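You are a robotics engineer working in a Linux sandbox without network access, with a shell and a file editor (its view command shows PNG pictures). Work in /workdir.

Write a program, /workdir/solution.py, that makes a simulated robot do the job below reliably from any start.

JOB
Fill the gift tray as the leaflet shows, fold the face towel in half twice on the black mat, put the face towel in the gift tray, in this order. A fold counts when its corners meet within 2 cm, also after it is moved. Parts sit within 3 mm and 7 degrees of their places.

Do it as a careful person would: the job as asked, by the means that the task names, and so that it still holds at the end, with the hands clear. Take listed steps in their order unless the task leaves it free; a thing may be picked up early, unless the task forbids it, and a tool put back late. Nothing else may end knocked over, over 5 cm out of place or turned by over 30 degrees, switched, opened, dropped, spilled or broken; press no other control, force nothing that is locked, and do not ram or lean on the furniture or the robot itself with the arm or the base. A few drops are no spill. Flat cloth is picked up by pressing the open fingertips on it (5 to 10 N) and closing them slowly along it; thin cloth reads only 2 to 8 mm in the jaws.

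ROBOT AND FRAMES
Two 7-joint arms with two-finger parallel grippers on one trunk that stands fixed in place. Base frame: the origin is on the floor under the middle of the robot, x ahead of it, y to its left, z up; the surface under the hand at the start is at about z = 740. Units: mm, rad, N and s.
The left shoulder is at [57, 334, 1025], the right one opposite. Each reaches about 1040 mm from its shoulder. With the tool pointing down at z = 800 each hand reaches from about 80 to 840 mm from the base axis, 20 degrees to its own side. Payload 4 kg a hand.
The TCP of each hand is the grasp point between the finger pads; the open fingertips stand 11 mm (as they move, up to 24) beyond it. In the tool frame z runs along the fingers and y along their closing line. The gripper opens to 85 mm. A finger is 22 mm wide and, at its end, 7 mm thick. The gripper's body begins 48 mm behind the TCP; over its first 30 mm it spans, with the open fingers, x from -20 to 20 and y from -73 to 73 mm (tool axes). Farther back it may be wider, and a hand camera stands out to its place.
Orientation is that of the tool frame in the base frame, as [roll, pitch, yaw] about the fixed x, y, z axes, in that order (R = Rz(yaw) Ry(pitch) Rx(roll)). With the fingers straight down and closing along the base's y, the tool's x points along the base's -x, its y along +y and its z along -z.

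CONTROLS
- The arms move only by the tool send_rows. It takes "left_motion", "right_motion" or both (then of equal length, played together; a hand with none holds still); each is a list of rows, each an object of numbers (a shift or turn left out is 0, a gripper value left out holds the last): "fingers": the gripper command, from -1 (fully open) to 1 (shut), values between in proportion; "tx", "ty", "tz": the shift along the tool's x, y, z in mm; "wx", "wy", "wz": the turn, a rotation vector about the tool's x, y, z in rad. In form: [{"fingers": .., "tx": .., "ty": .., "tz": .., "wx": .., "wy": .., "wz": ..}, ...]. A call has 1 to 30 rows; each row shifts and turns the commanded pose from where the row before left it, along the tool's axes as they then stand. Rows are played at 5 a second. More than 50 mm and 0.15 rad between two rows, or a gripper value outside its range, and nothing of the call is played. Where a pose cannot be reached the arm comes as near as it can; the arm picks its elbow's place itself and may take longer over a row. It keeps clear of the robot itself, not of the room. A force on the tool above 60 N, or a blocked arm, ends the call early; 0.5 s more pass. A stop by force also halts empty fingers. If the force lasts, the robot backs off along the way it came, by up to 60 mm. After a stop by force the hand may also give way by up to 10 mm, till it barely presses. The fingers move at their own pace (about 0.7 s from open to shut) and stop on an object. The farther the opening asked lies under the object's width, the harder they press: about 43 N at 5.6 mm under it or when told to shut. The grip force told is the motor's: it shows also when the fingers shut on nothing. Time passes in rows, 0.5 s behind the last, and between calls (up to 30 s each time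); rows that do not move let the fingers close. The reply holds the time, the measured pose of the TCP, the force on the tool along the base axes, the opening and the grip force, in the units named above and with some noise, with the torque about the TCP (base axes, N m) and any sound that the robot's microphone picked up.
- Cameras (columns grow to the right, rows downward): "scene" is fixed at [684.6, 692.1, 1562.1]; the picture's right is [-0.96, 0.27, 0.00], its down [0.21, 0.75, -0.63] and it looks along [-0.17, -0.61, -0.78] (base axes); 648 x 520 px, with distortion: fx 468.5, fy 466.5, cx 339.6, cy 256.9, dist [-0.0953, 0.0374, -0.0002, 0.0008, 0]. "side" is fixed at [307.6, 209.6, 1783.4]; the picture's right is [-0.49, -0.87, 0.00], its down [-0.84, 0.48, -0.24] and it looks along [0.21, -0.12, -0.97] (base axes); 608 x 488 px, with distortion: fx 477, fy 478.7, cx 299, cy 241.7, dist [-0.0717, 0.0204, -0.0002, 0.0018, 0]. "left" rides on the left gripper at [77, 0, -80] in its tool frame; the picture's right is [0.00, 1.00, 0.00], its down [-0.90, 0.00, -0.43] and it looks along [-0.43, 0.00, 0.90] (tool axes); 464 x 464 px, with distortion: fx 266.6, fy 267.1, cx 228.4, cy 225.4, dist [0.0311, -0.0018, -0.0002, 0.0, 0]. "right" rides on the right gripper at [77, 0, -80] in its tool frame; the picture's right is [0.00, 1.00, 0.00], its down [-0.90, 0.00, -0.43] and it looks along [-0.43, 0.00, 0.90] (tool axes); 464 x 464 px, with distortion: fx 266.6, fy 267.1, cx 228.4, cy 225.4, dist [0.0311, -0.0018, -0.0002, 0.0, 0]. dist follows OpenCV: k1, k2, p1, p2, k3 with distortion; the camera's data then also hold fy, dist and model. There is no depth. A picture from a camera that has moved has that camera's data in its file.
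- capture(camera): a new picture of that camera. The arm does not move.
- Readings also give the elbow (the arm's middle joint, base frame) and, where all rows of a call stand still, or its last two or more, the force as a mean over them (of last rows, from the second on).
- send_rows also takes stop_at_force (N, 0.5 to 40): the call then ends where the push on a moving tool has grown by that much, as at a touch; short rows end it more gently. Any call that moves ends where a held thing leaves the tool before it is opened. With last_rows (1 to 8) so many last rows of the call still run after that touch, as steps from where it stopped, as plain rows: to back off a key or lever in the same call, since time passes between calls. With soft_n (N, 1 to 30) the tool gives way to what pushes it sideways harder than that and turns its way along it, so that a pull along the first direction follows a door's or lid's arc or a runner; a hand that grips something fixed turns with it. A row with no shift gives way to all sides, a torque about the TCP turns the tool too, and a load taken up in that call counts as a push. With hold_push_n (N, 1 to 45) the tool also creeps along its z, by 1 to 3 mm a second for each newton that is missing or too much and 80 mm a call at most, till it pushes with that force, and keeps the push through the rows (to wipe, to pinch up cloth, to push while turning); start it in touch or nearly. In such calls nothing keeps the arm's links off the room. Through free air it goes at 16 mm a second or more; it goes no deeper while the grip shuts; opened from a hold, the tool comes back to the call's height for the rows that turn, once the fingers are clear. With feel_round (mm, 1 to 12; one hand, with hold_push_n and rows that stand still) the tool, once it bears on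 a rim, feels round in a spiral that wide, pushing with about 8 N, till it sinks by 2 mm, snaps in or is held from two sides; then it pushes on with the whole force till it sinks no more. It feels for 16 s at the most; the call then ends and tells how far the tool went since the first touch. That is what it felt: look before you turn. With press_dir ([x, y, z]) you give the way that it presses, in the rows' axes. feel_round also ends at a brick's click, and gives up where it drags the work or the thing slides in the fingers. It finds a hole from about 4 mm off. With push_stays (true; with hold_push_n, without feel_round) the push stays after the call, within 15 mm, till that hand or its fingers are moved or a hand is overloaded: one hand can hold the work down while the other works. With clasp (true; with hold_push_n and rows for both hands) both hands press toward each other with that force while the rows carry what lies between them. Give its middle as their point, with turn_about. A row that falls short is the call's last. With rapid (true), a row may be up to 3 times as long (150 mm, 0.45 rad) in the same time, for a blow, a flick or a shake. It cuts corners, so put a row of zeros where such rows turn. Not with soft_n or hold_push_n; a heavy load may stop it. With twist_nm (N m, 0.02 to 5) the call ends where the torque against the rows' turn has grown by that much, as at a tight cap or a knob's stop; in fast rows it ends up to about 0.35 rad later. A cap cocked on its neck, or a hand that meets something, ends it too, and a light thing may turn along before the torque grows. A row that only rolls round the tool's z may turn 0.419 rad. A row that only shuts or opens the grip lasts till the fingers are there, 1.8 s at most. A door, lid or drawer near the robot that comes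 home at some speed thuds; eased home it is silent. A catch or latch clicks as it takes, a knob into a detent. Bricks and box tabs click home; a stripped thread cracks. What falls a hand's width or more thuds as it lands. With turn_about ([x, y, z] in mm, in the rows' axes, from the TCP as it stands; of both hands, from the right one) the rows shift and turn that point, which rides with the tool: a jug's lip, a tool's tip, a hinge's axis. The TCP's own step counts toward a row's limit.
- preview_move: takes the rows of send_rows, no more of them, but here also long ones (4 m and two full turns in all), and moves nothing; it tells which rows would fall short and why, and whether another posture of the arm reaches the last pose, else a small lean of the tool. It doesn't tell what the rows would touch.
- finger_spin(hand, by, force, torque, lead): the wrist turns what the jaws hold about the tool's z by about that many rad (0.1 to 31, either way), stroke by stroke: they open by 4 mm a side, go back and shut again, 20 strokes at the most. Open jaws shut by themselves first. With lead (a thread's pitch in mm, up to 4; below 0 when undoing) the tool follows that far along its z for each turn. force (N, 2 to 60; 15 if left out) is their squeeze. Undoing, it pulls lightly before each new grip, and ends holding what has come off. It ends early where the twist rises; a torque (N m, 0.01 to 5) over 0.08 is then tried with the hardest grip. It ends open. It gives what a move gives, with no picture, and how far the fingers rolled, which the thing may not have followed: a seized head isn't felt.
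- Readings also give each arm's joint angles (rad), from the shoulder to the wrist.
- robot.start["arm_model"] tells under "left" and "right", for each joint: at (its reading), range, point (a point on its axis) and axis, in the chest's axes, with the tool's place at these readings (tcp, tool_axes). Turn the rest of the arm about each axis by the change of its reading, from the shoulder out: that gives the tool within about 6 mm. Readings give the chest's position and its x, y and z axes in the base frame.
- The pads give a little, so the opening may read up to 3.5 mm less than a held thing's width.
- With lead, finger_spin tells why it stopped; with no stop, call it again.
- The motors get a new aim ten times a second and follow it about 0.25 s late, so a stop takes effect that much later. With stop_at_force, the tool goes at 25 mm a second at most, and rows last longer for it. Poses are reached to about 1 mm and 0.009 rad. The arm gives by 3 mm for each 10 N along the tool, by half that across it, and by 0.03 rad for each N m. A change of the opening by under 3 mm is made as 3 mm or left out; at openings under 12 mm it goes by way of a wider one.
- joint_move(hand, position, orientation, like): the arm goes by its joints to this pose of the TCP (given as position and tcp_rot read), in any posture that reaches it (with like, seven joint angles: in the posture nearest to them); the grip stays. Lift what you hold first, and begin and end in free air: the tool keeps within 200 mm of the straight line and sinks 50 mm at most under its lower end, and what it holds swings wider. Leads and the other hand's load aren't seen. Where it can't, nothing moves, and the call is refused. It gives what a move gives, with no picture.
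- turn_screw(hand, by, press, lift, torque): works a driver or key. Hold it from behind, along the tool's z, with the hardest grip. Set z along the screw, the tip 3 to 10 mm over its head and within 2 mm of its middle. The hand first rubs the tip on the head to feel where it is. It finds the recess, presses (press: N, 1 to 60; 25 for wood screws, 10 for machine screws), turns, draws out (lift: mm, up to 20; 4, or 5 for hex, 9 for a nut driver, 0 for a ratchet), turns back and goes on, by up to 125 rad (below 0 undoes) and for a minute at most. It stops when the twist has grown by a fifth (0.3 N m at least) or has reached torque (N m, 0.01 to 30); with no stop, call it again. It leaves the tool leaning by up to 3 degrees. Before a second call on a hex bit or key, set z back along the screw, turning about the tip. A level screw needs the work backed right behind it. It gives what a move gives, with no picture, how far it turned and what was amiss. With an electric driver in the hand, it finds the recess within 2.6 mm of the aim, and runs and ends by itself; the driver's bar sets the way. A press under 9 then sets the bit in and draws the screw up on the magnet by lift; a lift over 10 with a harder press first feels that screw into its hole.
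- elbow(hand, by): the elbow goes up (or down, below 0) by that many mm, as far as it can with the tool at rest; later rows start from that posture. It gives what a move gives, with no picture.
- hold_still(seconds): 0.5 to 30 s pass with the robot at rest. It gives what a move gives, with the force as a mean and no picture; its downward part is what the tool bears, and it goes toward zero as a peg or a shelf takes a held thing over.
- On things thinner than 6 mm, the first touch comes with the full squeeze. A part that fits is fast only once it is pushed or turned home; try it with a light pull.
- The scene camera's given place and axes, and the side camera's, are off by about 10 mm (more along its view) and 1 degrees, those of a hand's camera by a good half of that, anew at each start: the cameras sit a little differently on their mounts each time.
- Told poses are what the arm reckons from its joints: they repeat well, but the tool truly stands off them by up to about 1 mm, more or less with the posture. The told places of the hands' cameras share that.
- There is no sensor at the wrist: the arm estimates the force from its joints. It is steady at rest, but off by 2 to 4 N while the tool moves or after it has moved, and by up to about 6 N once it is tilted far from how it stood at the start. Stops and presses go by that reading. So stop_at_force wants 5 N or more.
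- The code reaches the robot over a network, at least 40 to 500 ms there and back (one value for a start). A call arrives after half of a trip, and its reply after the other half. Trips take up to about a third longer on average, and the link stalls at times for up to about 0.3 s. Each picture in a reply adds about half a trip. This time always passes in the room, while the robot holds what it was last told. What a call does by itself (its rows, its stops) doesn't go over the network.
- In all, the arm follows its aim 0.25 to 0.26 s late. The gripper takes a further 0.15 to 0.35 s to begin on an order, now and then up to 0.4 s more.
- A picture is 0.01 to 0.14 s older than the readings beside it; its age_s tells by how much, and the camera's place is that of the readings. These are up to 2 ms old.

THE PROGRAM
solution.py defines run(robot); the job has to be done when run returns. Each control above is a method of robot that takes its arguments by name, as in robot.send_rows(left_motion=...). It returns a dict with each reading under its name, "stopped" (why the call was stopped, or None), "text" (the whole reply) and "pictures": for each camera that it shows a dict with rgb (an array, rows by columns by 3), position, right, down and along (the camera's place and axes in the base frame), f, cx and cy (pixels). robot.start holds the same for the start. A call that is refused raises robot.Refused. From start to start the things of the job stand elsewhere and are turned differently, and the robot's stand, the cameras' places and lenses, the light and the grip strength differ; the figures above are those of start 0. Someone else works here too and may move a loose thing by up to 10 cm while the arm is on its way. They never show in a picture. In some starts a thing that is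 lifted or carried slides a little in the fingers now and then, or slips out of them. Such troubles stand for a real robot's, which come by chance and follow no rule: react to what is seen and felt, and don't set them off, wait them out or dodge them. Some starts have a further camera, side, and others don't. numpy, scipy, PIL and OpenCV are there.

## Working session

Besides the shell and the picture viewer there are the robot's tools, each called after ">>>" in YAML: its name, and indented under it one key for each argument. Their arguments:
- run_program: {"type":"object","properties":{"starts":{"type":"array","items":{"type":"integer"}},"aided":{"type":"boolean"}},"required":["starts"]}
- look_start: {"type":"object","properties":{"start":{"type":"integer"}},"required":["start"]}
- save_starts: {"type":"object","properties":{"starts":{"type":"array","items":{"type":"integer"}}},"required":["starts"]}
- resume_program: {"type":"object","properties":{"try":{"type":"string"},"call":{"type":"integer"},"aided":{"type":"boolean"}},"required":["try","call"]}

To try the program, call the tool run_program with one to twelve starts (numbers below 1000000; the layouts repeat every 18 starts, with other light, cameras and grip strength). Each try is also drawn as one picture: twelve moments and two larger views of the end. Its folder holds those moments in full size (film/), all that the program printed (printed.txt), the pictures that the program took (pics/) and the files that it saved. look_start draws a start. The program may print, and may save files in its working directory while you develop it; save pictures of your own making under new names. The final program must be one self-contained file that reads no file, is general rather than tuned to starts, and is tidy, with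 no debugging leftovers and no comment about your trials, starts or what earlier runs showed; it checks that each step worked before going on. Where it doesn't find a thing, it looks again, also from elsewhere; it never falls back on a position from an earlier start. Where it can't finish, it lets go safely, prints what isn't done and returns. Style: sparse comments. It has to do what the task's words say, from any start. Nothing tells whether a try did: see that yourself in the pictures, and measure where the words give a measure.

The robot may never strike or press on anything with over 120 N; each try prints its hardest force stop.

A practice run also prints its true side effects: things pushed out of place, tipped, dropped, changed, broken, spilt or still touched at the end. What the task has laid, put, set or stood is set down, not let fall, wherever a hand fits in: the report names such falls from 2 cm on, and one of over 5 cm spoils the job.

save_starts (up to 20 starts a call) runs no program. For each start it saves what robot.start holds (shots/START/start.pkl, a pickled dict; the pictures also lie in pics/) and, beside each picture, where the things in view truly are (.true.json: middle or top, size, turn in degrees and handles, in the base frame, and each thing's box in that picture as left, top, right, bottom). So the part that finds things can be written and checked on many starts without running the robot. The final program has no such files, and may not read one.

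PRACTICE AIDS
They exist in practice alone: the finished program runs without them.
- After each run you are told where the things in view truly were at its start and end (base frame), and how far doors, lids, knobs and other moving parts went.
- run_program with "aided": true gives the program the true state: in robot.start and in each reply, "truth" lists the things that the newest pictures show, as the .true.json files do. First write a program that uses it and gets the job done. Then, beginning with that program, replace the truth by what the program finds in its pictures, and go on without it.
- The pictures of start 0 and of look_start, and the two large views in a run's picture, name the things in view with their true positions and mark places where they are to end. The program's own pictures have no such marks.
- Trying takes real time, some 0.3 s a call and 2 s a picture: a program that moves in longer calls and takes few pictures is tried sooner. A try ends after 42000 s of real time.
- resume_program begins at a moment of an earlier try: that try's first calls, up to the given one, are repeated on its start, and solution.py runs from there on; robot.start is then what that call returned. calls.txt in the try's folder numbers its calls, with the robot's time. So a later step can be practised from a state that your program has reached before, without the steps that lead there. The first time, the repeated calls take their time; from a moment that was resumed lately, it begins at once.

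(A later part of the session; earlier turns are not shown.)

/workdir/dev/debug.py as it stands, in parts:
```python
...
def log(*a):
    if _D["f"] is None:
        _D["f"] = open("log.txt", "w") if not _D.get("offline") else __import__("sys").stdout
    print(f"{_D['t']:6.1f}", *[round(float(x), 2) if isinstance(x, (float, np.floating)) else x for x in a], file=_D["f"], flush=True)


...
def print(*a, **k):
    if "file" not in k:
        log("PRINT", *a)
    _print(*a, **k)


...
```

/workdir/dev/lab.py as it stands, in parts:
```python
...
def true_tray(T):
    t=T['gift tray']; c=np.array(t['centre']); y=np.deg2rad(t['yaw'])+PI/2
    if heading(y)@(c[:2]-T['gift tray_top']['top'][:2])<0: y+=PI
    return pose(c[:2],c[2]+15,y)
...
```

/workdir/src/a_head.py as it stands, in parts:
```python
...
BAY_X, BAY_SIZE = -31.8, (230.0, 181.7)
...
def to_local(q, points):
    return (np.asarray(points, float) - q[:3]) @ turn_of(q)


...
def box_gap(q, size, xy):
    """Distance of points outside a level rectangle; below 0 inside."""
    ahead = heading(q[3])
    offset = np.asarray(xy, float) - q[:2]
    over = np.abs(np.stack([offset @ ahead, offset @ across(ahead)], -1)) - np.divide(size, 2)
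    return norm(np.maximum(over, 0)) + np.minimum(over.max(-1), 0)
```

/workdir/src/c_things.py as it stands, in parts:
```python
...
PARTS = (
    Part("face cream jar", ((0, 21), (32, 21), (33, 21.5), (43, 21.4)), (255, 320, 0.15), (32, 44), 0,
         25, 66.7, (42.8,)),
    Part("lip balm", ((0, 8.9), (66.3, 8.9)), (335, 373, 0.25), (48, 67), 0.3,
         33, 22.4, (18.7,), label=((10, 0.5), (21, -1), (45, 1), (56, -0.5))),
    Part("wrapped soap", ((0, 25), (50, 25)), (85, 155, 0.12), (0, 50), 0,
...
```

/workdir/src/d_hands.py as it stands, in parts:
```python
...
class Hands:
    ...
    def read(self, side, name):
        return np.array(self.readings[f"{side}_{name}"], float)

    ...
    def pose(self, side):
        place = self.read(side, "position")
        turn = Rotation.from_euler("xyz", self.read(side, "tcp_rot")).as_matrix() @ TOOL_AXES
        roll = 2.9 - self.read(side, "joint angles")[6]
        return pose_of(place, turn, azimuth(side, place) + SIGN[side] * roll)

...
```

>>> run_program:
  starts: [183,164,155,153,148,149,150,154,157,159]
  aided: true

```text
start 183: the program ran to its end; ended at 1293 s after 597 calls; force stops 0; side effects: none; picture: runs/045_start183/film.png
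truly, at the start (base frame, mm): gift tray middle [522.0, -100.0, 757.0], turned 176.0 degrees; face cream jar middle [550.0, 367.0, 762.0], turned 24.0 degrees; serum bottle middle [709.0, 163.0, 784.0], turned -111.0 degrees; wrapped soap middle [411.0, 393.0, 765.0], turned -135.0 degrees; lip balm middle [492.0, 439.0, 773.0], turned 109.0 degrees; roll-on perfume middle [660.0, 388.0, 780.0], turned -154.0 degrees; face towel middle [542.0, 227.0, 764.0], its own corners [[480.0, 208.0, 745.0], [559.0, 125.0, 747.0], [629.0, 344.0, 746.0], [463.0, 192.0, 790.0]], 30% lying open; black mat top [525.0, 130.0, 742.0], turned 90.0 degrees; gift tray top [524.0, -67.0, 747.0], turned -4.0 degrees; saddle hook middle [456.0, 535.0, 771.0], turned -90.0 degrees; rack post middle [605.0, 555.0, 818.0], turned 90.0 degrees; saddle hook middle [456.0, 580.0, 771.0], turned -90.0 degrees; hook holder middle [478.0, 580.0, 760.0], turned -90.0 degrees; saddle hook middle [456.0, 625.0, 771.0], turned -90.0 degrees; rack post middle [605.0, 625.0, 818.0], turned 90.0 degrees
truly, at the end (base frame, mm): gift tray middle [513.0, -117.0, 757.0], turned 176.0 degrees; face cream jar middle [573.0, -239.0, 774.0], turned -130.0 degrees; serum bottle middle [709.0, 163.0, 784.0], turned -111.0 degrees; wrapped soap middle [411.0, 393.0, 765.0], turned -135.0 degrees; lip balm middle [440.0, -91.0, 756.0], turned 177.0 degrees; roll-on perfume middle [660.0, 388.0, 780.0], turned -154.0 degrees; face towel middle [542.0, 227.0, 764.0], its own corners [[480.0, 208.0, 745.0], [559.0, 125.0, 747.0], [629.0, 344.0, 746.0], [463.0, 192.0, 790.0]], 30% lying open; black mat top [525.0, 130.0, 742.0], turned 90.0 degrees; gift tray top [515.0, -85.0, 747.0], turned -4.0 degrees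; yellow nail polish middle [456.0, -405.0, 774.0], turned -90.0 degrees; blue nail polish middle [522.0, -405.0, 774.0], turned -90.0 degrees; beige foundation bottle middle [588.0, -405.0, 776.0], turned -90.0 degrees; lipstick cap middle [390.0, -405.0, 760.0], turned 90.0 degrees; saddle hook middle [456.0, 535.0, 771.0], turned -90.0 degrees; cream foundation bottle middle [654.0, -405.0, 776.0], turned -90.0 degrees; rack post middle [605.0, 555.0, 818.0], turned 90.0 degrees
face cream jar: laid down for practice
face cream jar: it slipped out of the fingers
lip balm: laid down for practice
Stopped: the lip balm does not come to sit in its pocket. Not done: fill the gift tray; fold the face towel twice and put it in the gift tray; see that the gifts still sit in their pockets.

start 164: the program ran to its end; ended at 1675 s after 593 calls; force stops 0; side effects: none; picture: runs/045_start164/film.png
truly, at the start (base frame, mm): gift tray middle [440.0, -274.0, 757.0], turned -68.0 degrees; face cream jar middle [258.0, 226.0, 762.0], turned 107.0 degrees; serum bottle middle [610.0, 88.0, 784.0], turned 80.0 degrees; wrapped soap middle [486.0, 246.0, 765.0], turned -91.0 degrees; lip balm middle [695.0, 143.0, 773.0], turned -59.0 degrees; roll-on perfume middle [684.0, 216.0, 780.0], turned -34.0 degrees; face towel middle [419.0, 46.0, 761.0], its own corners [[342.0, 9.0, 745.0], [441.0, -55.0, 748.0], [524.0, 168.0, 746.0], [299.0, 73.0, 745.0]], 36% lying open; black mat top [425.0, -20.0, 742.0], turned 90.0 degrees; gift tray top [410.0, -286.0, 746.0], turned 112.0 degrees; rack post middle [505.0, 405.0, 818.0], turned 90.0 degrees; saddle hook middle [356.0, 385.0, 771.0], turned -90.0 degrees; rack post middle [505.0, 475.0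, 818.0], turned 90.0 degrees; saddle hook middle [356.0, 430.0, 771.0], turned -90.0 degrees; gift tray leaflet middle [768.0, -112.0, 873.0], turned -94.0 degrees; hook holder middle [377.0, 430.0, 760.0], turned -90.0 degrees; beige foundation bottle middle [488.0, -555.0, 776.0], turned -90.0 degrees
truly, at the end (base frame, mm): gift tray middle [436.0, -276.0, 757.0], turned -67.0 degrees; face cream jar middle [520.0, -169.0, 777.0], turned 87.0 degrees; serum bottle middle [610.0, 88.0, 784.0], turned 80.0 degrees; wrapped soap middle [486.0, 246.0, 765.0], turned -91.0 degrees; lip balm middle [291.0, -289.0, 755.0], turned -157.0 degrees; roll-on perfume middle [684.0, 216.0, 780.0], turned -34.0 degrees; face towel middle [419.0, 46.0, 761.0], its own corners [[342.0, 9.0, 745.0], [441.0, -55.0, 748.0], [524.0, 168.0, 746.0], [299.0, 73.0, 745.0]], 36% lying open; black mat top [425.0, -20.0, 742.0], turned 90.0 degrees; gift tray top [406.0, -289.0, 746.0], turned 113.0 degrees; yellow nail polish middle [356.0, -555.0, 774.0], turned -90.0 degrees; lipstick cap middle [290.0, -555.0, 760.0], turned 90.0 degrees; blue nail polish middle [422.0, -555.0, 774.0], turned -90.0 degrees; beige foundation bottle middle [488.0, -555.0, 776.0], turned -90.0 degrees; saddle hook middle [356.0, 385.0, 771.0], turned -90.0 degrees; lipstick cap middle [356.0, -620.0, 760.0], turned 90.0 degrees; lipstick cap middle [290.0, -620.0, 760.0], turned 90.0 degrees
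face cream jar: it slipped out of the fingers
lip balm: laid down for practice
Stopped: the lip balm does not come to sit in its pocket. Not done: fill the gift tray; fold the face towel twice and put it in the gift tray; see that the gifts still sit in their pockets.

start 155: the program ran to its end; ended at 1873 s after 829 calls; force stops 0; side effects: none; picture: runs/045_start155/film.png
truly, at the start (base frame, mm): gift tray middle [585.0, -238.0, 757.0], turned -12.0 degrees; face cream jar middle [740.0, 304.0, 762.0], turned 93.0 degrees; serum bottle middle [622.0, 272.0, 784.0], turned -59.0 degrees; wrapped soap middle [477.0, 293.0, 765.0], turned -137.0 degrees; lip balm middle [390.0, 252.0, 773.0], turned -176.0 degrees; roll-on perfume middle [674.0, 287.0, 780.0], turned 87.0 degrees; face towel middle [578.0, 121.0, 761.0], its own corners [[500.0, 136.0, 745.0], [549.0, 25.0, 748.0], [707.0, 187.0, 746.0], [473.0, 151.0, 771.0]], 30% lying open; black mat top [575.0, 30.0, 742.0], turned 90.0 degrees; gift tray top [578.0, -269.0, 746.0], turned 168.0 degrees; saddle hook middle [506.0, 435.0, 771.0], turned -90.0 degrees; saddle hook middle [506.0, 480.0, 771.0], turned -90.0 degrees; rack post middle [655.0, 455.0, 818.0], turned 90.0 degrees; hook holder middle [527.0, 480.0, 760.0], turned -90.0 degrees; yellow nail polish middle [506.0, -505.0, 774.0], turned -90.0 degrees; blue nail polish middle [572.0, -505.0, 774.0], turned -90.0 degrees; lipstick cap middle [440.0, -505.0, 760.0], turned 90.0 degrees
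truly, at the end (base frame, mm): gift tray middle [563.0, -226.0, 757.0], turned -18.0 degrees; face cream jar middle [536.0, -94.0, 776.0], turned -163.0 degrees; serum bottle middle [671.0, -137.0, 798.0], turned 71.0 degrees; wrapped soap middle [608.0, -117.0, 779.0], turned -18.0 degrees; lip balm middle [578.0, -107.0, 787.0], turned 105.0 degrees; roll-on perfume middle [638.0, -127.0, 794.0], turned 9.0 degrees; face towel middle [578.0, 121.0, 761.0], its own corners [[500.0, 136.0, 745.0], [549.0, 25.0, 748.0], [707.0, 187.0, 746.0], [473.0, 151.0, 771.0]], 30% lying open; black mat top [575.0, 30.0, 742.0], turned 90.0 degrees; gift tray top [553.0, -257.0, 747.0], turned 162.0 degrees; saddle hook middle [506.0, 435.0, 771.0], turned -90.0 degrees; saddle hook middle [506.0, 480.0, 771.0], turned -90.0 degrees; gift tray leaflet middle [904.0, -91.0, 873.0], turned -86.0 degrees; hook holder middle [527.0, 480.0, 760.0], turned -90.0 degrees; saddle hook middle [506.0, 525.0, 771.0], turned -90.0 degrees; rack post middle [655.0, 455.0, 818.0], turned 90.0 degrees; blue nail polish middle [572.0, -505.0, 774.0], turned -90.0 degrees
face cream jar: laid down for practice
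lip balm: laid down for practice
wrapped soap: laid down for practice
roll-on perfume: laid down for practice
roll-on perfume: something is in the fingers' way
roll-on perfume: something is in the fingers' way
serum bottle: laid down for practice
Stopped: dev stop. Not done: fold the face towel twice and put it in the gift tray; see that the gifts still sit in their pockets.

start 153: the program ran to its end; ended at 1264 s after 559 calls; force stops 0; side effects: none; picture: runs/045_start153/film.png
truly, at the start (base frame, mm): gift tray middle [443.0, -302.0, 755.0], turned 87.0 degrees; face cream jar middle [435.0, 269.0, 762.0], turned 122.0 degrees; serum bottle middle [241.0, 321.0, 784.0], turned -170.0 degrees; wrapped soap middle [234.0, 43.0, 765.0], turned -174.0 degrees; lip balm middle [339.0, 305.0, 773.0], turned -172.0 degrees; roll-on perfume middle [586.0, 323.0, 780.0], turned -89.0 degrees; face towel middle [431.0, 105.0, 762.0], its own corners [[367.0, 90.0, 745.0], [440.0, 3.0, 748.0], [531.0, 211.0, 746.0], [350.0, 79.0, 782.0]], 30% lying open; black mat top [425.0, 30.0, 742.0], turned 90.0 degrees; gift tray top [476.0, -303.0, 745.0], turned -93.0 degrees; gift tray leaflet middle [762.0, -69.0, 873.0], turned -86.0 degrees; beige foundation bottle middle [488.0, -505.0, 776.0], turned -90.0 degrees; cream foundation bottle middle [554.0, -505.0, 776.0], turned -90.0 degrees; blue nail polish middle [422.0, -505.0, 774.0], turned -90.0 degrees; saddle hook middle [356.0, 435.0, 771.0], turned -90.0 degrees; rack post middle [505.0, 455.0, 818.0], turned 90.0 degrees; yellow nail polish middle [356.0, -505.0, 774.0], turned -90.0 degrees
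truly, at the end (base frame, mm): gift tray middle [413.0, -299.0, 755.0], turned 88.0 degrees; face cream jar middle [294.0, -363.0, 774.0], turned -60.0 degrees; serum bottle middle [241.0, 321.0, 784.0], turned -170.0 degrees; wrapped soap middle [234.0, 43.0, 765.0], turned -174.0 degrees; lip balm middle [339.0, -307.0, 754.0], turned 178.0 degrees; roll-on perfume middle [586.0, 323.0, 780.0], turned -89.0 degrees; face towel middle [431.0, 105.0, 762.0], its own corners [[367.0, 90.0, 745.0], [440.0, 3.0, 748.0], [531.0, 211.0, 746.0], [350.0, 79.0, 782.0]], 30% lying open; black mat top [425.0, 30.0, 742.0], turned 90.0 degrees; gift tray top [446.0, -300.0, 745.0], turned -92.0 degrees; yellow nail polish middle [356.0, -505.0, 774.0], turned -90.0 degrees; blue nail polish middle [422.0, -505.0, 774.0], turned -90.0 degrees; lipstick cap middle [290.0, -505.0, 760.0], turned 90.0 degrees; beige foundation bottle middle [488.0, -505.0, 776.0], turned -90.0 degrees; cream foundation bottle middle [554.0, -505.0, 776.0], turned -90.0 degrees; lipstick cap middle [356.0, -570.0, 760.0], turned 90.0 degrees; teal nail polish middle [422.0, -570.0, 774.0], turned -90.0 degrees
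face cream jar: laid down for practice
lip balm: laid down for practice
Stopped: the lip balm does not come to sit in its pocket. Not done: fill the gift tray; fold the face towel twice and put it in the gift tray; see that the gifts still sit in their pockets.

start 148: the program ran to its end; ended at 1438 s after 607 calls; force stops 0; side effects: none; picture: runs/045_start148/film.png
truly, at the start (base frame, mm): gift tray middle [593.0, -261.0, 755.0], turned 86.0 degrees; face cream jar middle [730.0, 394.0, 762.0], turned -72.0 degrees; serum bottle middle [526.0, 377.0, 784.0], turned -140.0 degrees; wrapped soap middle [460.0, 387.0, 765.0], turned -97.0 degrees; lip balm middle [574.0, 370.0, 773.0], turned 128.0 degrees; roll-on perfume middle [619.0, 382.0, 780.0], turned -17.0 degrees; face towel middle [605.0, 156.0, 762.0], its own corners [[529.0, 155.0, 745.0], [593.0, 57.0, 747.0], [725.0, 237.0, 745.0], [512.0, 150.0, 764.0]], 30% lying open; black mat top [575.0, 130.0, 742.0], turned 90.0 degrees; gift tray top [625.0, -263.0, 745.0], turned -94.0 degrees; saddle hook middle [506.0, 535.0, 771.0], turned -90.0 degrees; yellow nail polish middle [506.0, -405.0, 774.0], turned -90.0 degrees; blue nail polish middle [572.0, -405.0, 774.0], turned -90.0 degrees; lipstick cap middle [440.0, -405.0, 760.0], turned 90.0 degrees; beige foundation bottle middle [638.0, -405.0, 776.0], turned -90.0 degrees; saddle hook middle [506.0, 580.0, 771.0], turned -90.0 degrees; cream foundation bottle middle [704.0, -405.0, 776.0], turned -90.0 degrees
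truly, at the end (base frame, mm): gift tray middle [594.0, -254.0, 755.0], turned 88.0 degrees; face cream jar middle [474.0, -316.0, 774.0], turned -80.0 degrees; serum bottle middle [526.0, 377.0, 784.0], turned -140.0 degrees; wrapped soap middle [460.0, 387.0, 765.0], turned -97.0 degrees; lip balm middle [620.0, -194.0, 754.0], turned 88.0 degrees; roll-on perfume middle [619.0, 382.0, 780.0], turned -17.0 degrees; face towel middle [605.0, 156.0, 762.0], its own corners [[529.0, 155.0, 745.0], [593.0, 57.0, 747.0], [725.0, 237.0, 745.0], [512.0, 150.0, 764.0]], 30% lying open; black mat top [575.0, 130.0, 742.0], turned 90.0 degrees; gift tray top [627.0, -255.0, 745.0], turned -92.0 degrees; beige foundation bottle middle [638.0, -405.0, 776.0], turned -90.0 degrees; blue nail polish middle [572.0, -405.0, 774.0], turned -90.0 degrees; cream foundation bottle middle [704.0, -405.0, 776.0], turned -90.0 degrees; yellow nail polish middle [506.0, -405.0, 774.0], turned -90.0 degrees; green nail polish middle [638.0, -470.0, 774.0], turned -90.0 degrees; teal nail polish middle [572.0, -470.0, 774.0], turned -90.0 degrees; brown foundation bottle middle [704.0, -470.0, 776.0], turned -90.0 degrees
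face cream jar: it slipped out of the fingers
lip balm: laid down for practice
Stopped: the lip balm does not come to sit in its pocket. Not done: fill the gift tray; fold the face towel twice and put it in the gift tray; see that the gifts still sit in their pockets.

start 149: the program ran to its end; ended at 1484 s after 597 calls; force stops 0; side effects: none; picture: runs/045_start149/film.png
truly, at the start (base frame, mm): gift tray middle [580.0, -205.0, 756.0], turned 109.0 degrees; face cream jar middle [484.0, 408.0, 762.0], turned 98.0 degrees; serum bottle middle [702.0, 334.0, 784.0], turned -96.0 degrees; wrapped soap middle [603.0, 354.0, 765.0], turned -63.0 degrees; lip balm middle [546.0, 332.0, 773.0], turned 15.0 degrees; roll-on perfume middle [678.0, 385.0, 780.0], turned 13.0 degrees; face towel middle [546.0, 150.0, 760.0], its own corners [[470.0, 143.0, 745.0], [538.0, 49.0, 746.0], [664.0, 240.0, 745.0], [439.0, 163.0, 769.0]], 31% lying open; black mat top [575.0, 80.0, 742.0], turned 90.0 degrees; gift tray top [610.0, -194.0, 746.0], turned -71.0 degrees; saddle hook middle [506.0, 485.0, 771.0], turned -90.0 degrees; yellow nail polish middle [506.0, -455.0, 774.0], turned -90.0 degrees; blue nail polish middle [572.0, -455.0, 774.0], turned -90.0 degrees; saddle hook middle [506.0, 530.0, 771.0], turned -90.0 degrees; lipstick cap middle [440.0, -455.0, 760.0], turned 90.0 degrees; rack post middle [655.0, 505.0, 818.0], turned 90.0 degrees; beige foundation bottle middle [638.0, -455.0, 776.0], turned -90.0 degrees
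truly, at the end (base frame, mm): gift tray middle [559.0, -216.0, 756.0], turned 106.0 degrees; face cream jar middle [465.0, -314.0, 774.0], turned -175.0 degrees; serum bottle middle [702.0, 334.0, 784.0], turned -96.0 degrees; wrapped soap middle [603.0, 354.0, 765.0], turned -63.0 degrees; lip balm middle [480.0, -197.0, 755.0], turned -164.0 degrees; roll-on perfume middle [678.0, 385.0, 780.0], turned 13.0 degrees; face towel middle [546.0, 150.0, 760.0], its own corners [[470.0, 143.0, 745.0], [538.0, 49.0, 746.0], [664.0, 240.0, 745.0], [439.0, 163.0, 769.0]], 31% lying open; black mat top [575.0, 80.0, 742.0], turned 90.0 degrees; gift tray top [590.0, -207.0, 746.0], turned -74.0 degrees; pink lipstick middle [440.0, -585.0, 772.0], turned -90.0 degrees; purple lipstick middle [506.0, -585.0, 772.0], turned -90.0 degrees; lipstick cap middle [440.0, -520.0, 760.0], turned 90.0 degrees; lipstick cap middle [506.0, -520.0, 760.0], turned 90.0 degrees; yellow nail polish middle [506.0, -455.0, 774.0], turned -90.0 degrees; blue nail polish middle [572.0, -455.0, 774.0], turned -90.0 degrees; red lipstick middle [572.0, -585.0, 772.0], turned -90.0 degrees
face cream jar: laid down for practice
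lip balm: laid down for practice
Stopped: the lip balm does not come to sit in its pocket. Not done: fill the gift tray; fold the face towel twice and put it in the gift tray; see that the gifts still sit in their pockets.

start 150: the program ran to its end; ended at 1310 s after 567 calls; force stops 0; side effects: none; picture: runs/045_start150/film.png
truly, at the start (base frame, mm): gift tray middle [542.0, -226.0, 756.0], turned 79.0 degrees; face cream jar middle [562.0, 367.0, 762.0], turned -72.0 degrees; serum bottle middle [465.0, 363.0, 784.0], turned 45.0 degrees; wrapped soap middle [412.0, 354.0, 765.0], turned -11.0 degrees; lip balm middle [620.0, 310.0, 773.0], turned -19.0 degrees; roll-on perfume middle [675.0, 378.0, 780.0], turned -180.0 degrees; face towel middle [520.0, 81.0, 761.0], its own corners [[448.0, 63.0, 745.0], [521.0, -24.0, 748.0], [649.0, 167.0, 746.0], [408.0, 129.0, 762.0]], 35% lying open; black mat top [525.0, 80.0, 742.0], turned 90.0 degrees; gift tray top [574.0, -232.0, 746.0], turned -101.0 degrees; blue nail polish middle [522.0, -455.0, 774.0], turned -90.0 degrees; beige foundation bottle middle [588.0, -455.0, 776.0], turned -90.0 degrees; yellow nail polish middle [456.0, -455.0, 774.0], turned -90.0 degrees; saddle hook middle [456.0, 485.0, 771.0], turned -90.0 degrees; cream foundation bottle middle [654.0, -455.0, 776.0], turned -90.0 degrees; lipstick cap middle [390.0, -455.0, 760.0], turned 90.0 degrees; rack post middle [605.0, 505.0, 818.0], turned 90.0 degrees
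truly, at the end (base frame, mm): gift tray middle [539.0, -241.0, 756.0], turned 75.0 degrees; face cream jar middle [408.0, -277.0, 774.0], turned 110.0 degrees; serum bottle middle [465.0, 363.0, 784.0], turned 45.0 degrees; wrapped soap middle [412.0, 354.0, 765.0], turned -11.0 degrees; lip balm middle [537.0, -326.0, 754.0], turned -105.0 degrees; roll-on perfume middle [675.0, 378.0, 780.0], turned -180.0 degrees; face towel middle [520.0, 81.0, 761.0], its own corners [[448.0, 63.0, 745.0], [521.0, -24.0, 748.0], [649.0, 167.0, 746.0], [408.0, 129.0, 762.0]], 35% lying open; black mat top [525.0, 80.0, 742.0], turned 90.0 degrees; gift tray top [571.0, -249.0, 746.0], turned -105.0 degrees; beige foundation bottle middle [588.0, -455.0, 776.0], turned -90.0 degrees; blue nail polish middle [522.0, -455.0, 774.0], turned -90.0 degrees; yellow nail polish middle [456.0, -455.0, 774.0], turned -90.0 degrees; cream foundation bottle middle [654.0, -455.0, 776.0], turned -90.0 degrees; lipstick cap middle [390.0, -455.0, 760.0], turned 90.0 degrees; teal nail polish middle [522.0, -520.0, 774.0], turned -90.0 degrees; green nail polish middle [588.0, -520.0, 774.0], turned -90.0 degrees
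face cream jar: laid down for practice
lip balm: laid down for practice
Stopped: the lip balm does not come to sit in its pocket. Not done: fill the gift tray; fold the face towel twice and put it in the gift tray; see that the gifts still sit in their pockets.

start 154: the program ran to its end; ended at 1957 s after 794 calls; force stops 0; side effects: none; picture: runs/045_start154/film.png
truly, at the start (base frame, mm): gift tray middle [527.0, -235.0, 756.0], turned -165.0 degrees; face cream jar middle [409.0, 390.0, 762.0], turned -123.0 degrees; serum bottle middle [615.0, 351.0, 784.0], turned 48.0 degrees; wrapped soap middle [355.0, 310.0, 765.0], turned 82.0 degrees; lip balm middle [496.0, 352.0, 773.0], turned 157.0 degrees; roll-on perfume middle [707.0, 287.0, 780.0], turned -125.0 degrees; face towel middle [519.0, 145.0, 762.0], its own corners [[440.0, 135.0, 745.0], [519.0, 42.0, 749.0], [629.0, 239.0, 746.0], [433.0, 265.0, 745.0]], 35% lying open; black mat top [525.0, 80.0, 742.0], turned 90.0 degrees; gift tray top [519.0, -204.0, 747.0], turned 15.0 degrees; saddle hook middle [456.0, 485.0, 771.0], turned -90.0 degrees; blue nail polish middle [522.0, -455.0, 774.0], turned -90.0 degrees; yellow nail polish middle [456.0, -455.0, 774.0], turned -90.0 degrees; beige foundation bottle middle [588.0, -455.0, 776.0], turned -90.0 degrees; rack post middle [605.0, 505.0, 818.0], turned 90.0 degrees; lipstick cap middle [390.0, -455.0, 760.0], turned 90.0 degrees; saddle hook middle [456.0, 530.0, 771.0], turned -90.0 degrees
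truly, at the end (base frame, mm): gift tray middle [524.0, -240.0, 756.0], turned -165.0 degrees; face cream jar middle [619.0, -336.0, 774.0], turned -42.0 degrees; serum bottle middle [483.0, -374.0, 796.0], turned -94.0 degrees; wrapped soap middle [547.0, -356.0, 777.0], turned 16.0 degrees; lip balm middle [577.0, -348.0, 786.0], turned -79.0 degrees; roll-on perfume middle [517.0, -365.0, 792.0], turned 7.0 degrees; face towel middle [520.0, 146.0, 762.0], its own corners [[437.0, 131.0, 745.0], [531.0, 43.0, 749.0], [629.0, 239.0, 746.0], [433.0, 265.0, 745.0]], 34% lying open; black mat top [525.0, 80.0, 742.0], turned 90.0 degrees; gift tray top [515.0, -209.0, 747.0], turned 15.0 degrees; beige foundation bottle middle [588.0, -455.0, 776.0], turned -90.0 degrees; blue nail polish middle [522.0, -455.0, 774.0], turned -90.0 degrees; cream foundation bottle middle [654.0, -455.0, 776.0], turned -90.0 degrees; green nail polish middle [588.0, -520.0, 774.0], turned -90.0 degrees; teal nail polish middle [522.0, -520.0, 774.0], turned -90.0 degrees; yellow nail polish middle [456.0, -455.0, 774.0], turned -90.0 degrees; brown foundation bottle middle [654.0, -520.0, 776.0], turned -90.0 degrees
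face cream jar: it slipped out of the fingers
face cream jar: it slipped out of the fingers
face cream jar: it slipped out of the fingers
lip balm: it slipped out of the fingers
wrapped soap: laid down for practice
roll-on perfume: laid down for practice
roll-on perfume: it slipped out of the fingers
serum bottle: it slipped out of the fingers
serum bottle: laid down for practice
serum bottle: it slipped out of the fingers
Stopped: dev stop. Not done: fold the face towel twice and put it in the gift tray; see that the gifts still sit in their pockets.

start 157: the program ran to its end; ended at 2166 s after 802 calls; force stops 0; side effects: none; picture: runs/045_start157/film.png
truly, at the start (base frame, mm): gift tray middle [568.0, -149.0, 756.0], turned -139.0 degrees; face cream jar middle [534.0, 404.0, 762.0], turned -168.0 degrees; serum bottle middle [838.0, 413.0, 784.0], turned -102.0 degrees; wrapped soap middle [685.0, 434.0, 765.0], turned -159.0 degrees; lip balm middle [734.0, 391.0, 773.0], turned 120.0 degrees; roll-on perfume middle [671.0, 366.0, 780.0], turned 76.0 degrees; face towel middle [570.0, 196.0, 762.0], its own corners [[504.0, 183.0, 745.0], [570.0, 93.0, 749.0], [685.0, 296.0, 746.0], [464.0, 242.0, 755.0]], 33% lying open; black mat top [575.0, 130.0, 742.0], turned 90.0 degrees; gift tray top [546.0, -124.0, 747.0], turned 41.0 degrees; saddle hook middle [506.0, 535.0, 771.0], turned -90.0 degrees; saddle hook middle [506.0, 580.0, 771.0], turned -90.0 degrees; lipstick cap middle [440.0, -405.0, 760.0], turned 90.0 degrees; yellow nail polish middle [506.0, -405.0, 774.0], turned -90.0 degrees; rack post middle [655.0, 555.0, 818.0], turned 90.0 degrees; hook holder middle [527.0, 580.0, 760.0], turned -90.0 degrees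; blue nail polish middle [572.0, -405.0, 774.0], turned -90.0 degrees
truly, at the end (base frame, mm): gift tray middle [562.0, -169.0, 756.0], turned -130.0 degrees; face cream jar middle [696.0, -194.0, 775.0], turned 36.0 degrees; serum bottle middle [604.0, -303.0, 796.0], turned 81.0 degrees; wrapped soap middle [647.0, -252.0, 778.0], turned 50.0 degrees; lip balm middle [667.0, -228.0, 786.0], turned -117.0 degrees; roll-on perfume middle [627.0, -276.0, 792.0], turned 13.0 degrees; face towel middle [570.0, 196.0, 762.0], its own corners [[504.0, 183.0, 745.0], [570.0, 93.0, 749.0], [685.0, 296.0, 746.0], [464.0, 242.0, 755.0]], 33% lying open; black mat top [575.0, 130.0, 742.0], turned 90.0 degrees; gift tray top [538.0, -148.0, 747.0], turned 50.0 degrees; cream foundation bottle middle [704.0, -405.0, 776.0], turned -90.0 degrees; beige foundation bottle middle [638.0, -405.0, 776.0], turned -90.0 degrees; blue nail polish middle [572.0, -405.0, 774.0], turned -90.0 degrees; brown foundation bottle middle [704.0, -470.0, 776.0], turned -90.0 degrees; green nail polish middle [638.0, -470.0, 774.0], turned -90.0 degrees; yellow nail polish middle [506.0, -405.0, 774.0], turned -90.0 degrees; teal nail polish middle [572.0, -470.0, 774.0], turned -90.0 degrees
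face cream jar: laid down for practice
face cream jar: it does not sit in its pocket
lip balm: laid down for practice
wrapped soap: laid down for practice
roll-on perfume: laid down for practice
serum bottle: laid down for practice
Stopped: dev stop. Not done: fold the face towel twice and put it in the gift tray; see that the gifts still sit in their pockets.

start 159: the program ran to its end; ended at 1293 s after 585 calls; force stops 0; side effects: none; picture: runs/045_start159/film.png
truly, at the start (base frame, mm): gift tray middle [464.0, -341.0, 756.0], turned 143.0 degrees; face cream jar middle [728.0, 226.0, 762.0], turned 47.0 degrees; serum bottle middle [515.0, 223.0, 784.0], turned -65.0 degrees; wrapped soap middle [350.0, 236.0, 765.0], turned 15.0 degrees; lip balm middle [449.0, 215.0, 773.0], turned -22.0 degrees; roll-on perfume middle [665.0, 137.0, 780.0], turned -144.0 degrees; face towel middle [409.0, 46.0, 760.0], its own corners [[344.0, -9.0, 745.0], [453.0, -49.0, 748.0], [486.0, 183.0, 746.0], [285.0, 39.0, 758.0]], 35% lying open; black mat top [475.0, -20.0, 742.0], turned 90.0 degrees; gift tray top [484.0, -315.0, 746.0], turned -37.0 degrees; beige foundation bottle middle [538.0, -555.0, 776.0], turned -90.0 degrees; blue nail polish middle [472.0, -555.0, 774.0], turned -90.0 degrees; cream foundation bottle middle [604.0, -555.0, 776.0], turned -90.0 degrees; yellow nail polish middle [406.0, -555.0, 774.0], turned -90.0 degrees; rack post middle [555.0, 405.0, 818.0], turned 90.0 degrees; saddle hook middle [406.0, 385.0, 771.0], turned -90.0 degrees; green nail polish middle [538.0, -620.0, 774.0], turned -90.0 degrees
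truly, at the end (base frame, mm): gift tray middle [445.0, -365.0, 756.0], turned 144.0 degrees; face cream jar middle [429.0, -499.0, 774.0], turned -166.0 degrees; serum bottle middle [515.0, 223.0, 784.0], turned -65.0 degrees; wrapped soap middle [350.0, 236.0, 765.0], turned 15.0 degrees; lip balm middle [427.0, -444.0, 754.0], turned -126.0 degrees; roll-on perfume middle [665.0, 137.0, 780.0], turned -144.0 degrees; face towel middle [409.0, 46.0, 760.0], its own corners [[344.0, -9.0, 745.0], [453.0, -49.0, 748.0], [486.0, 183.0, 746.0], [285.0, 39.0, 758.0]], 35% lying open; black mat top [475.0, -20.0, 742.0], turned 90.0 degrees; gift tray top [465.0, -339.0, 747.0], turned -36.0 degrees; blue nail polish middle [472.0, -555.0, 774.0], turned -90.0 degrees; yellow nail polish middle [406.0, -555.0, 774.0], turned -90.0 degrees; beige foundation bottle middle [538.0, -555.0, 776.0], turned -90.0 degrees; lipstick cap middle [340.0, -555.0, 760.0], turned 90.0 degrees; cream foundation bottle middle [604.0, -555.0, 776.0], turned -90.0 degrees; teal nail polish middle [472.0, -620.0, 774.0], turned -90.0 degrees; lipstick cap middle [406.0, -620.0, 760.0], turned 90.0 degrees
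face cream jar: laid down for practice
lip balm: laid down for practice
Stopped: the lip balm does not come to sit in its pocket. Not done: fill the gift tray; fold the face towel twice and put it in the gift tray; see that the gifts still sit in their pockets.
```

```bash
cd /workdir && grep "draw\|touched\|measure\|TEST\|relay" runs/045_start148/log.txt | cut -c1-170 | sed -n 8,26p; cat > dev/t_draw.py <<'E'
exec(open('/workdir/dev/lab.py').read())
import re
for d in sorted(glob.glob(f'/workdir/runs/{sys.argv[1]}_start*')):
    shots=[json.loads(l) for l in open(d+'/shots.jsonl')]
    out={}
    for l in open(d+'/log.txt'):
        m=re.match(r' *([\d.]+) (draw|relay) ([a-z -]+) ',l)
        if m:
            t=float(m.group(1)); T=[s for s in shots if s['t']<=t+.1][-1]['truth']; p=[p for p in PARTS if p.name==m.group(3)][0]
            loc=to_local(true_tray(T),T[p.name]['centre'])
            g=-box_gap(pose((BAY_X,0),0),BAY_SIZE,loc[:2])-p.radius
            if g>-15: out.setdefault(p.name[:4],[]).append(f"{m.group(2)[0]}{g:.0f}")
    print(d[-3:],'; '.join(k+' '+' '.join(v[:9]) for k,v in out.items()))
E
python dev/t_draw.py 045
```

```text
 178.3 measure left face cream jar 0.96 0.79 0.97 [460.08  -3.75 765.38   1.57  -1.55   0.08] err [-0.5  0.1  2.7] tilt 89
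 235.4 measure right face cream jar 0.97 0.68 0.96 [485.38  -4.45 742.    -0.    -0.    -0.  ] err [ 1.4  0.5 -0.5] tilt 0
 260.8 relay lip balm 7.74 ('left', array([573.38, 369.48, 791.87,   3.14,   0.  ,  -0.  ]), 0.0)
 271.5 measure left lip balm 0.94 0.56 0.92 [573.58 370.3  740.    -0.    -0.     0.  ] err [-0.4  0.3  0.2] tilt 0
 303.3 measure right lip balm 0.96 0.78 0.97 [484.54  -2.27 742.     0.     0.    -0.  ] err [0.5 0.7 0.1] tilt 0
 323.4 TESTDROP lip balm 3 -0.0 [ 429.9 -280.4 1060.3    0.     0.    -0. ]
 364.9 TESTPUSH [ 621.7  -192.6   915.     -4.78    0.     -0.  ]
 384.7 draw lip balm 58.52 [-0.04 -1.  ] ('right', array([ 619.54, -177.19,  786.82,   -1.61,    0.  ,    0.  ]))
 402.7 measure right lip balm 0.7 0.68 0.46 [ 652.78 -173.78  753.33   -1.65    1.54   -0.07] err [0.7 0.7 0.3] tilt 90
 407.1    touched [ 0.33 -0.05 -0.22  0.    0.    0.  ] [-0.8 -0.2  1.4]
 409.7    drawn [ -1.47 -39.65  -0.72   0.     0.     0.  ] [ 1.   2.5 -0.9]
 426.0 draw lip balm 67.5 [-0.03 -1.  ] ('left', array([ 617.71, -175.3 ,  786.67,    1.54,    0.09,   -0.08]))
 447.0 measure left lip balm 0.83 0.67 0.85 [ 651.98 -172.78  754.22   -1.63    1.54   -0.05] err [-0.1  1.3  1.1] tilt 90
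 451.7    touched [-0.99 -0.38 -0.6  -0.   -0.    0.  ] [-2.1  1.5  0.6]
 454.4    drawn [ -1.49 -39.78  -0.5   -0.     0.05  -0.04] [-2.5  0.  -0.5]
 471.0 draw lip balm 22.06 [-0.04 -1.  ] ('right', array([ 619.51, -181.2 ,  787.12,   -4.75,    0.  ,    0.  ]))
 485.2 measure right lip balm 0.81 0.81 0.83 [ 652.79 -177.73  755.95   -1.57    1.61   -0.07] err [ 0.7 -0.2  0.6] tilt 90
 490.6    touched [ 0.19  0.19 -0.83 -0.   -0.    0.  ] [0.5 0.1 2.1]
 493.1    drawn [ -1.21 -40.01  -0.63  -0.01  -0.     0.  ] [-0.9  2.6 -1.8]
148 face r19; lip  d0 d0 d3 d3 d4 d3 d3 d3 d5
149 face r-2; lip  d3 d4 d4 d4 d4 d4 d4 d4 d4
150 lip  d0 d-1 d-1 d-1 d-1 d-1 d-1 d-1 d-1
153 lip  d1 d1 d1 d1 d1 d1 d1 d1 d1
154 face r2; lip  r34; wrap r1; roll d-2 r29 r36; seru d-1 r23
155 lip  d1 d8 d9 d17 d19 d19 d18 r22; wrap r0; roll d4 d5 d7 d6 r19 r19 d19 r24; seru d13 r19
157 lip  d-1 d3 d3 d3 d7 d11 d17 d21 r28; wrap d2 d1 d10 r17; roll d5 d17 d17 r27; seru r41
159 face r-1; lip  d1 d1 d1 d1 d1 d1 d1 d1 d1
164 lip  d-1 d-1 d-1 d-1 d-1 d-1 d-1 d-1 d-1
183 face r-1; lip  d7 d7 d7 d7 d7 d7 d7 d7 d7
```

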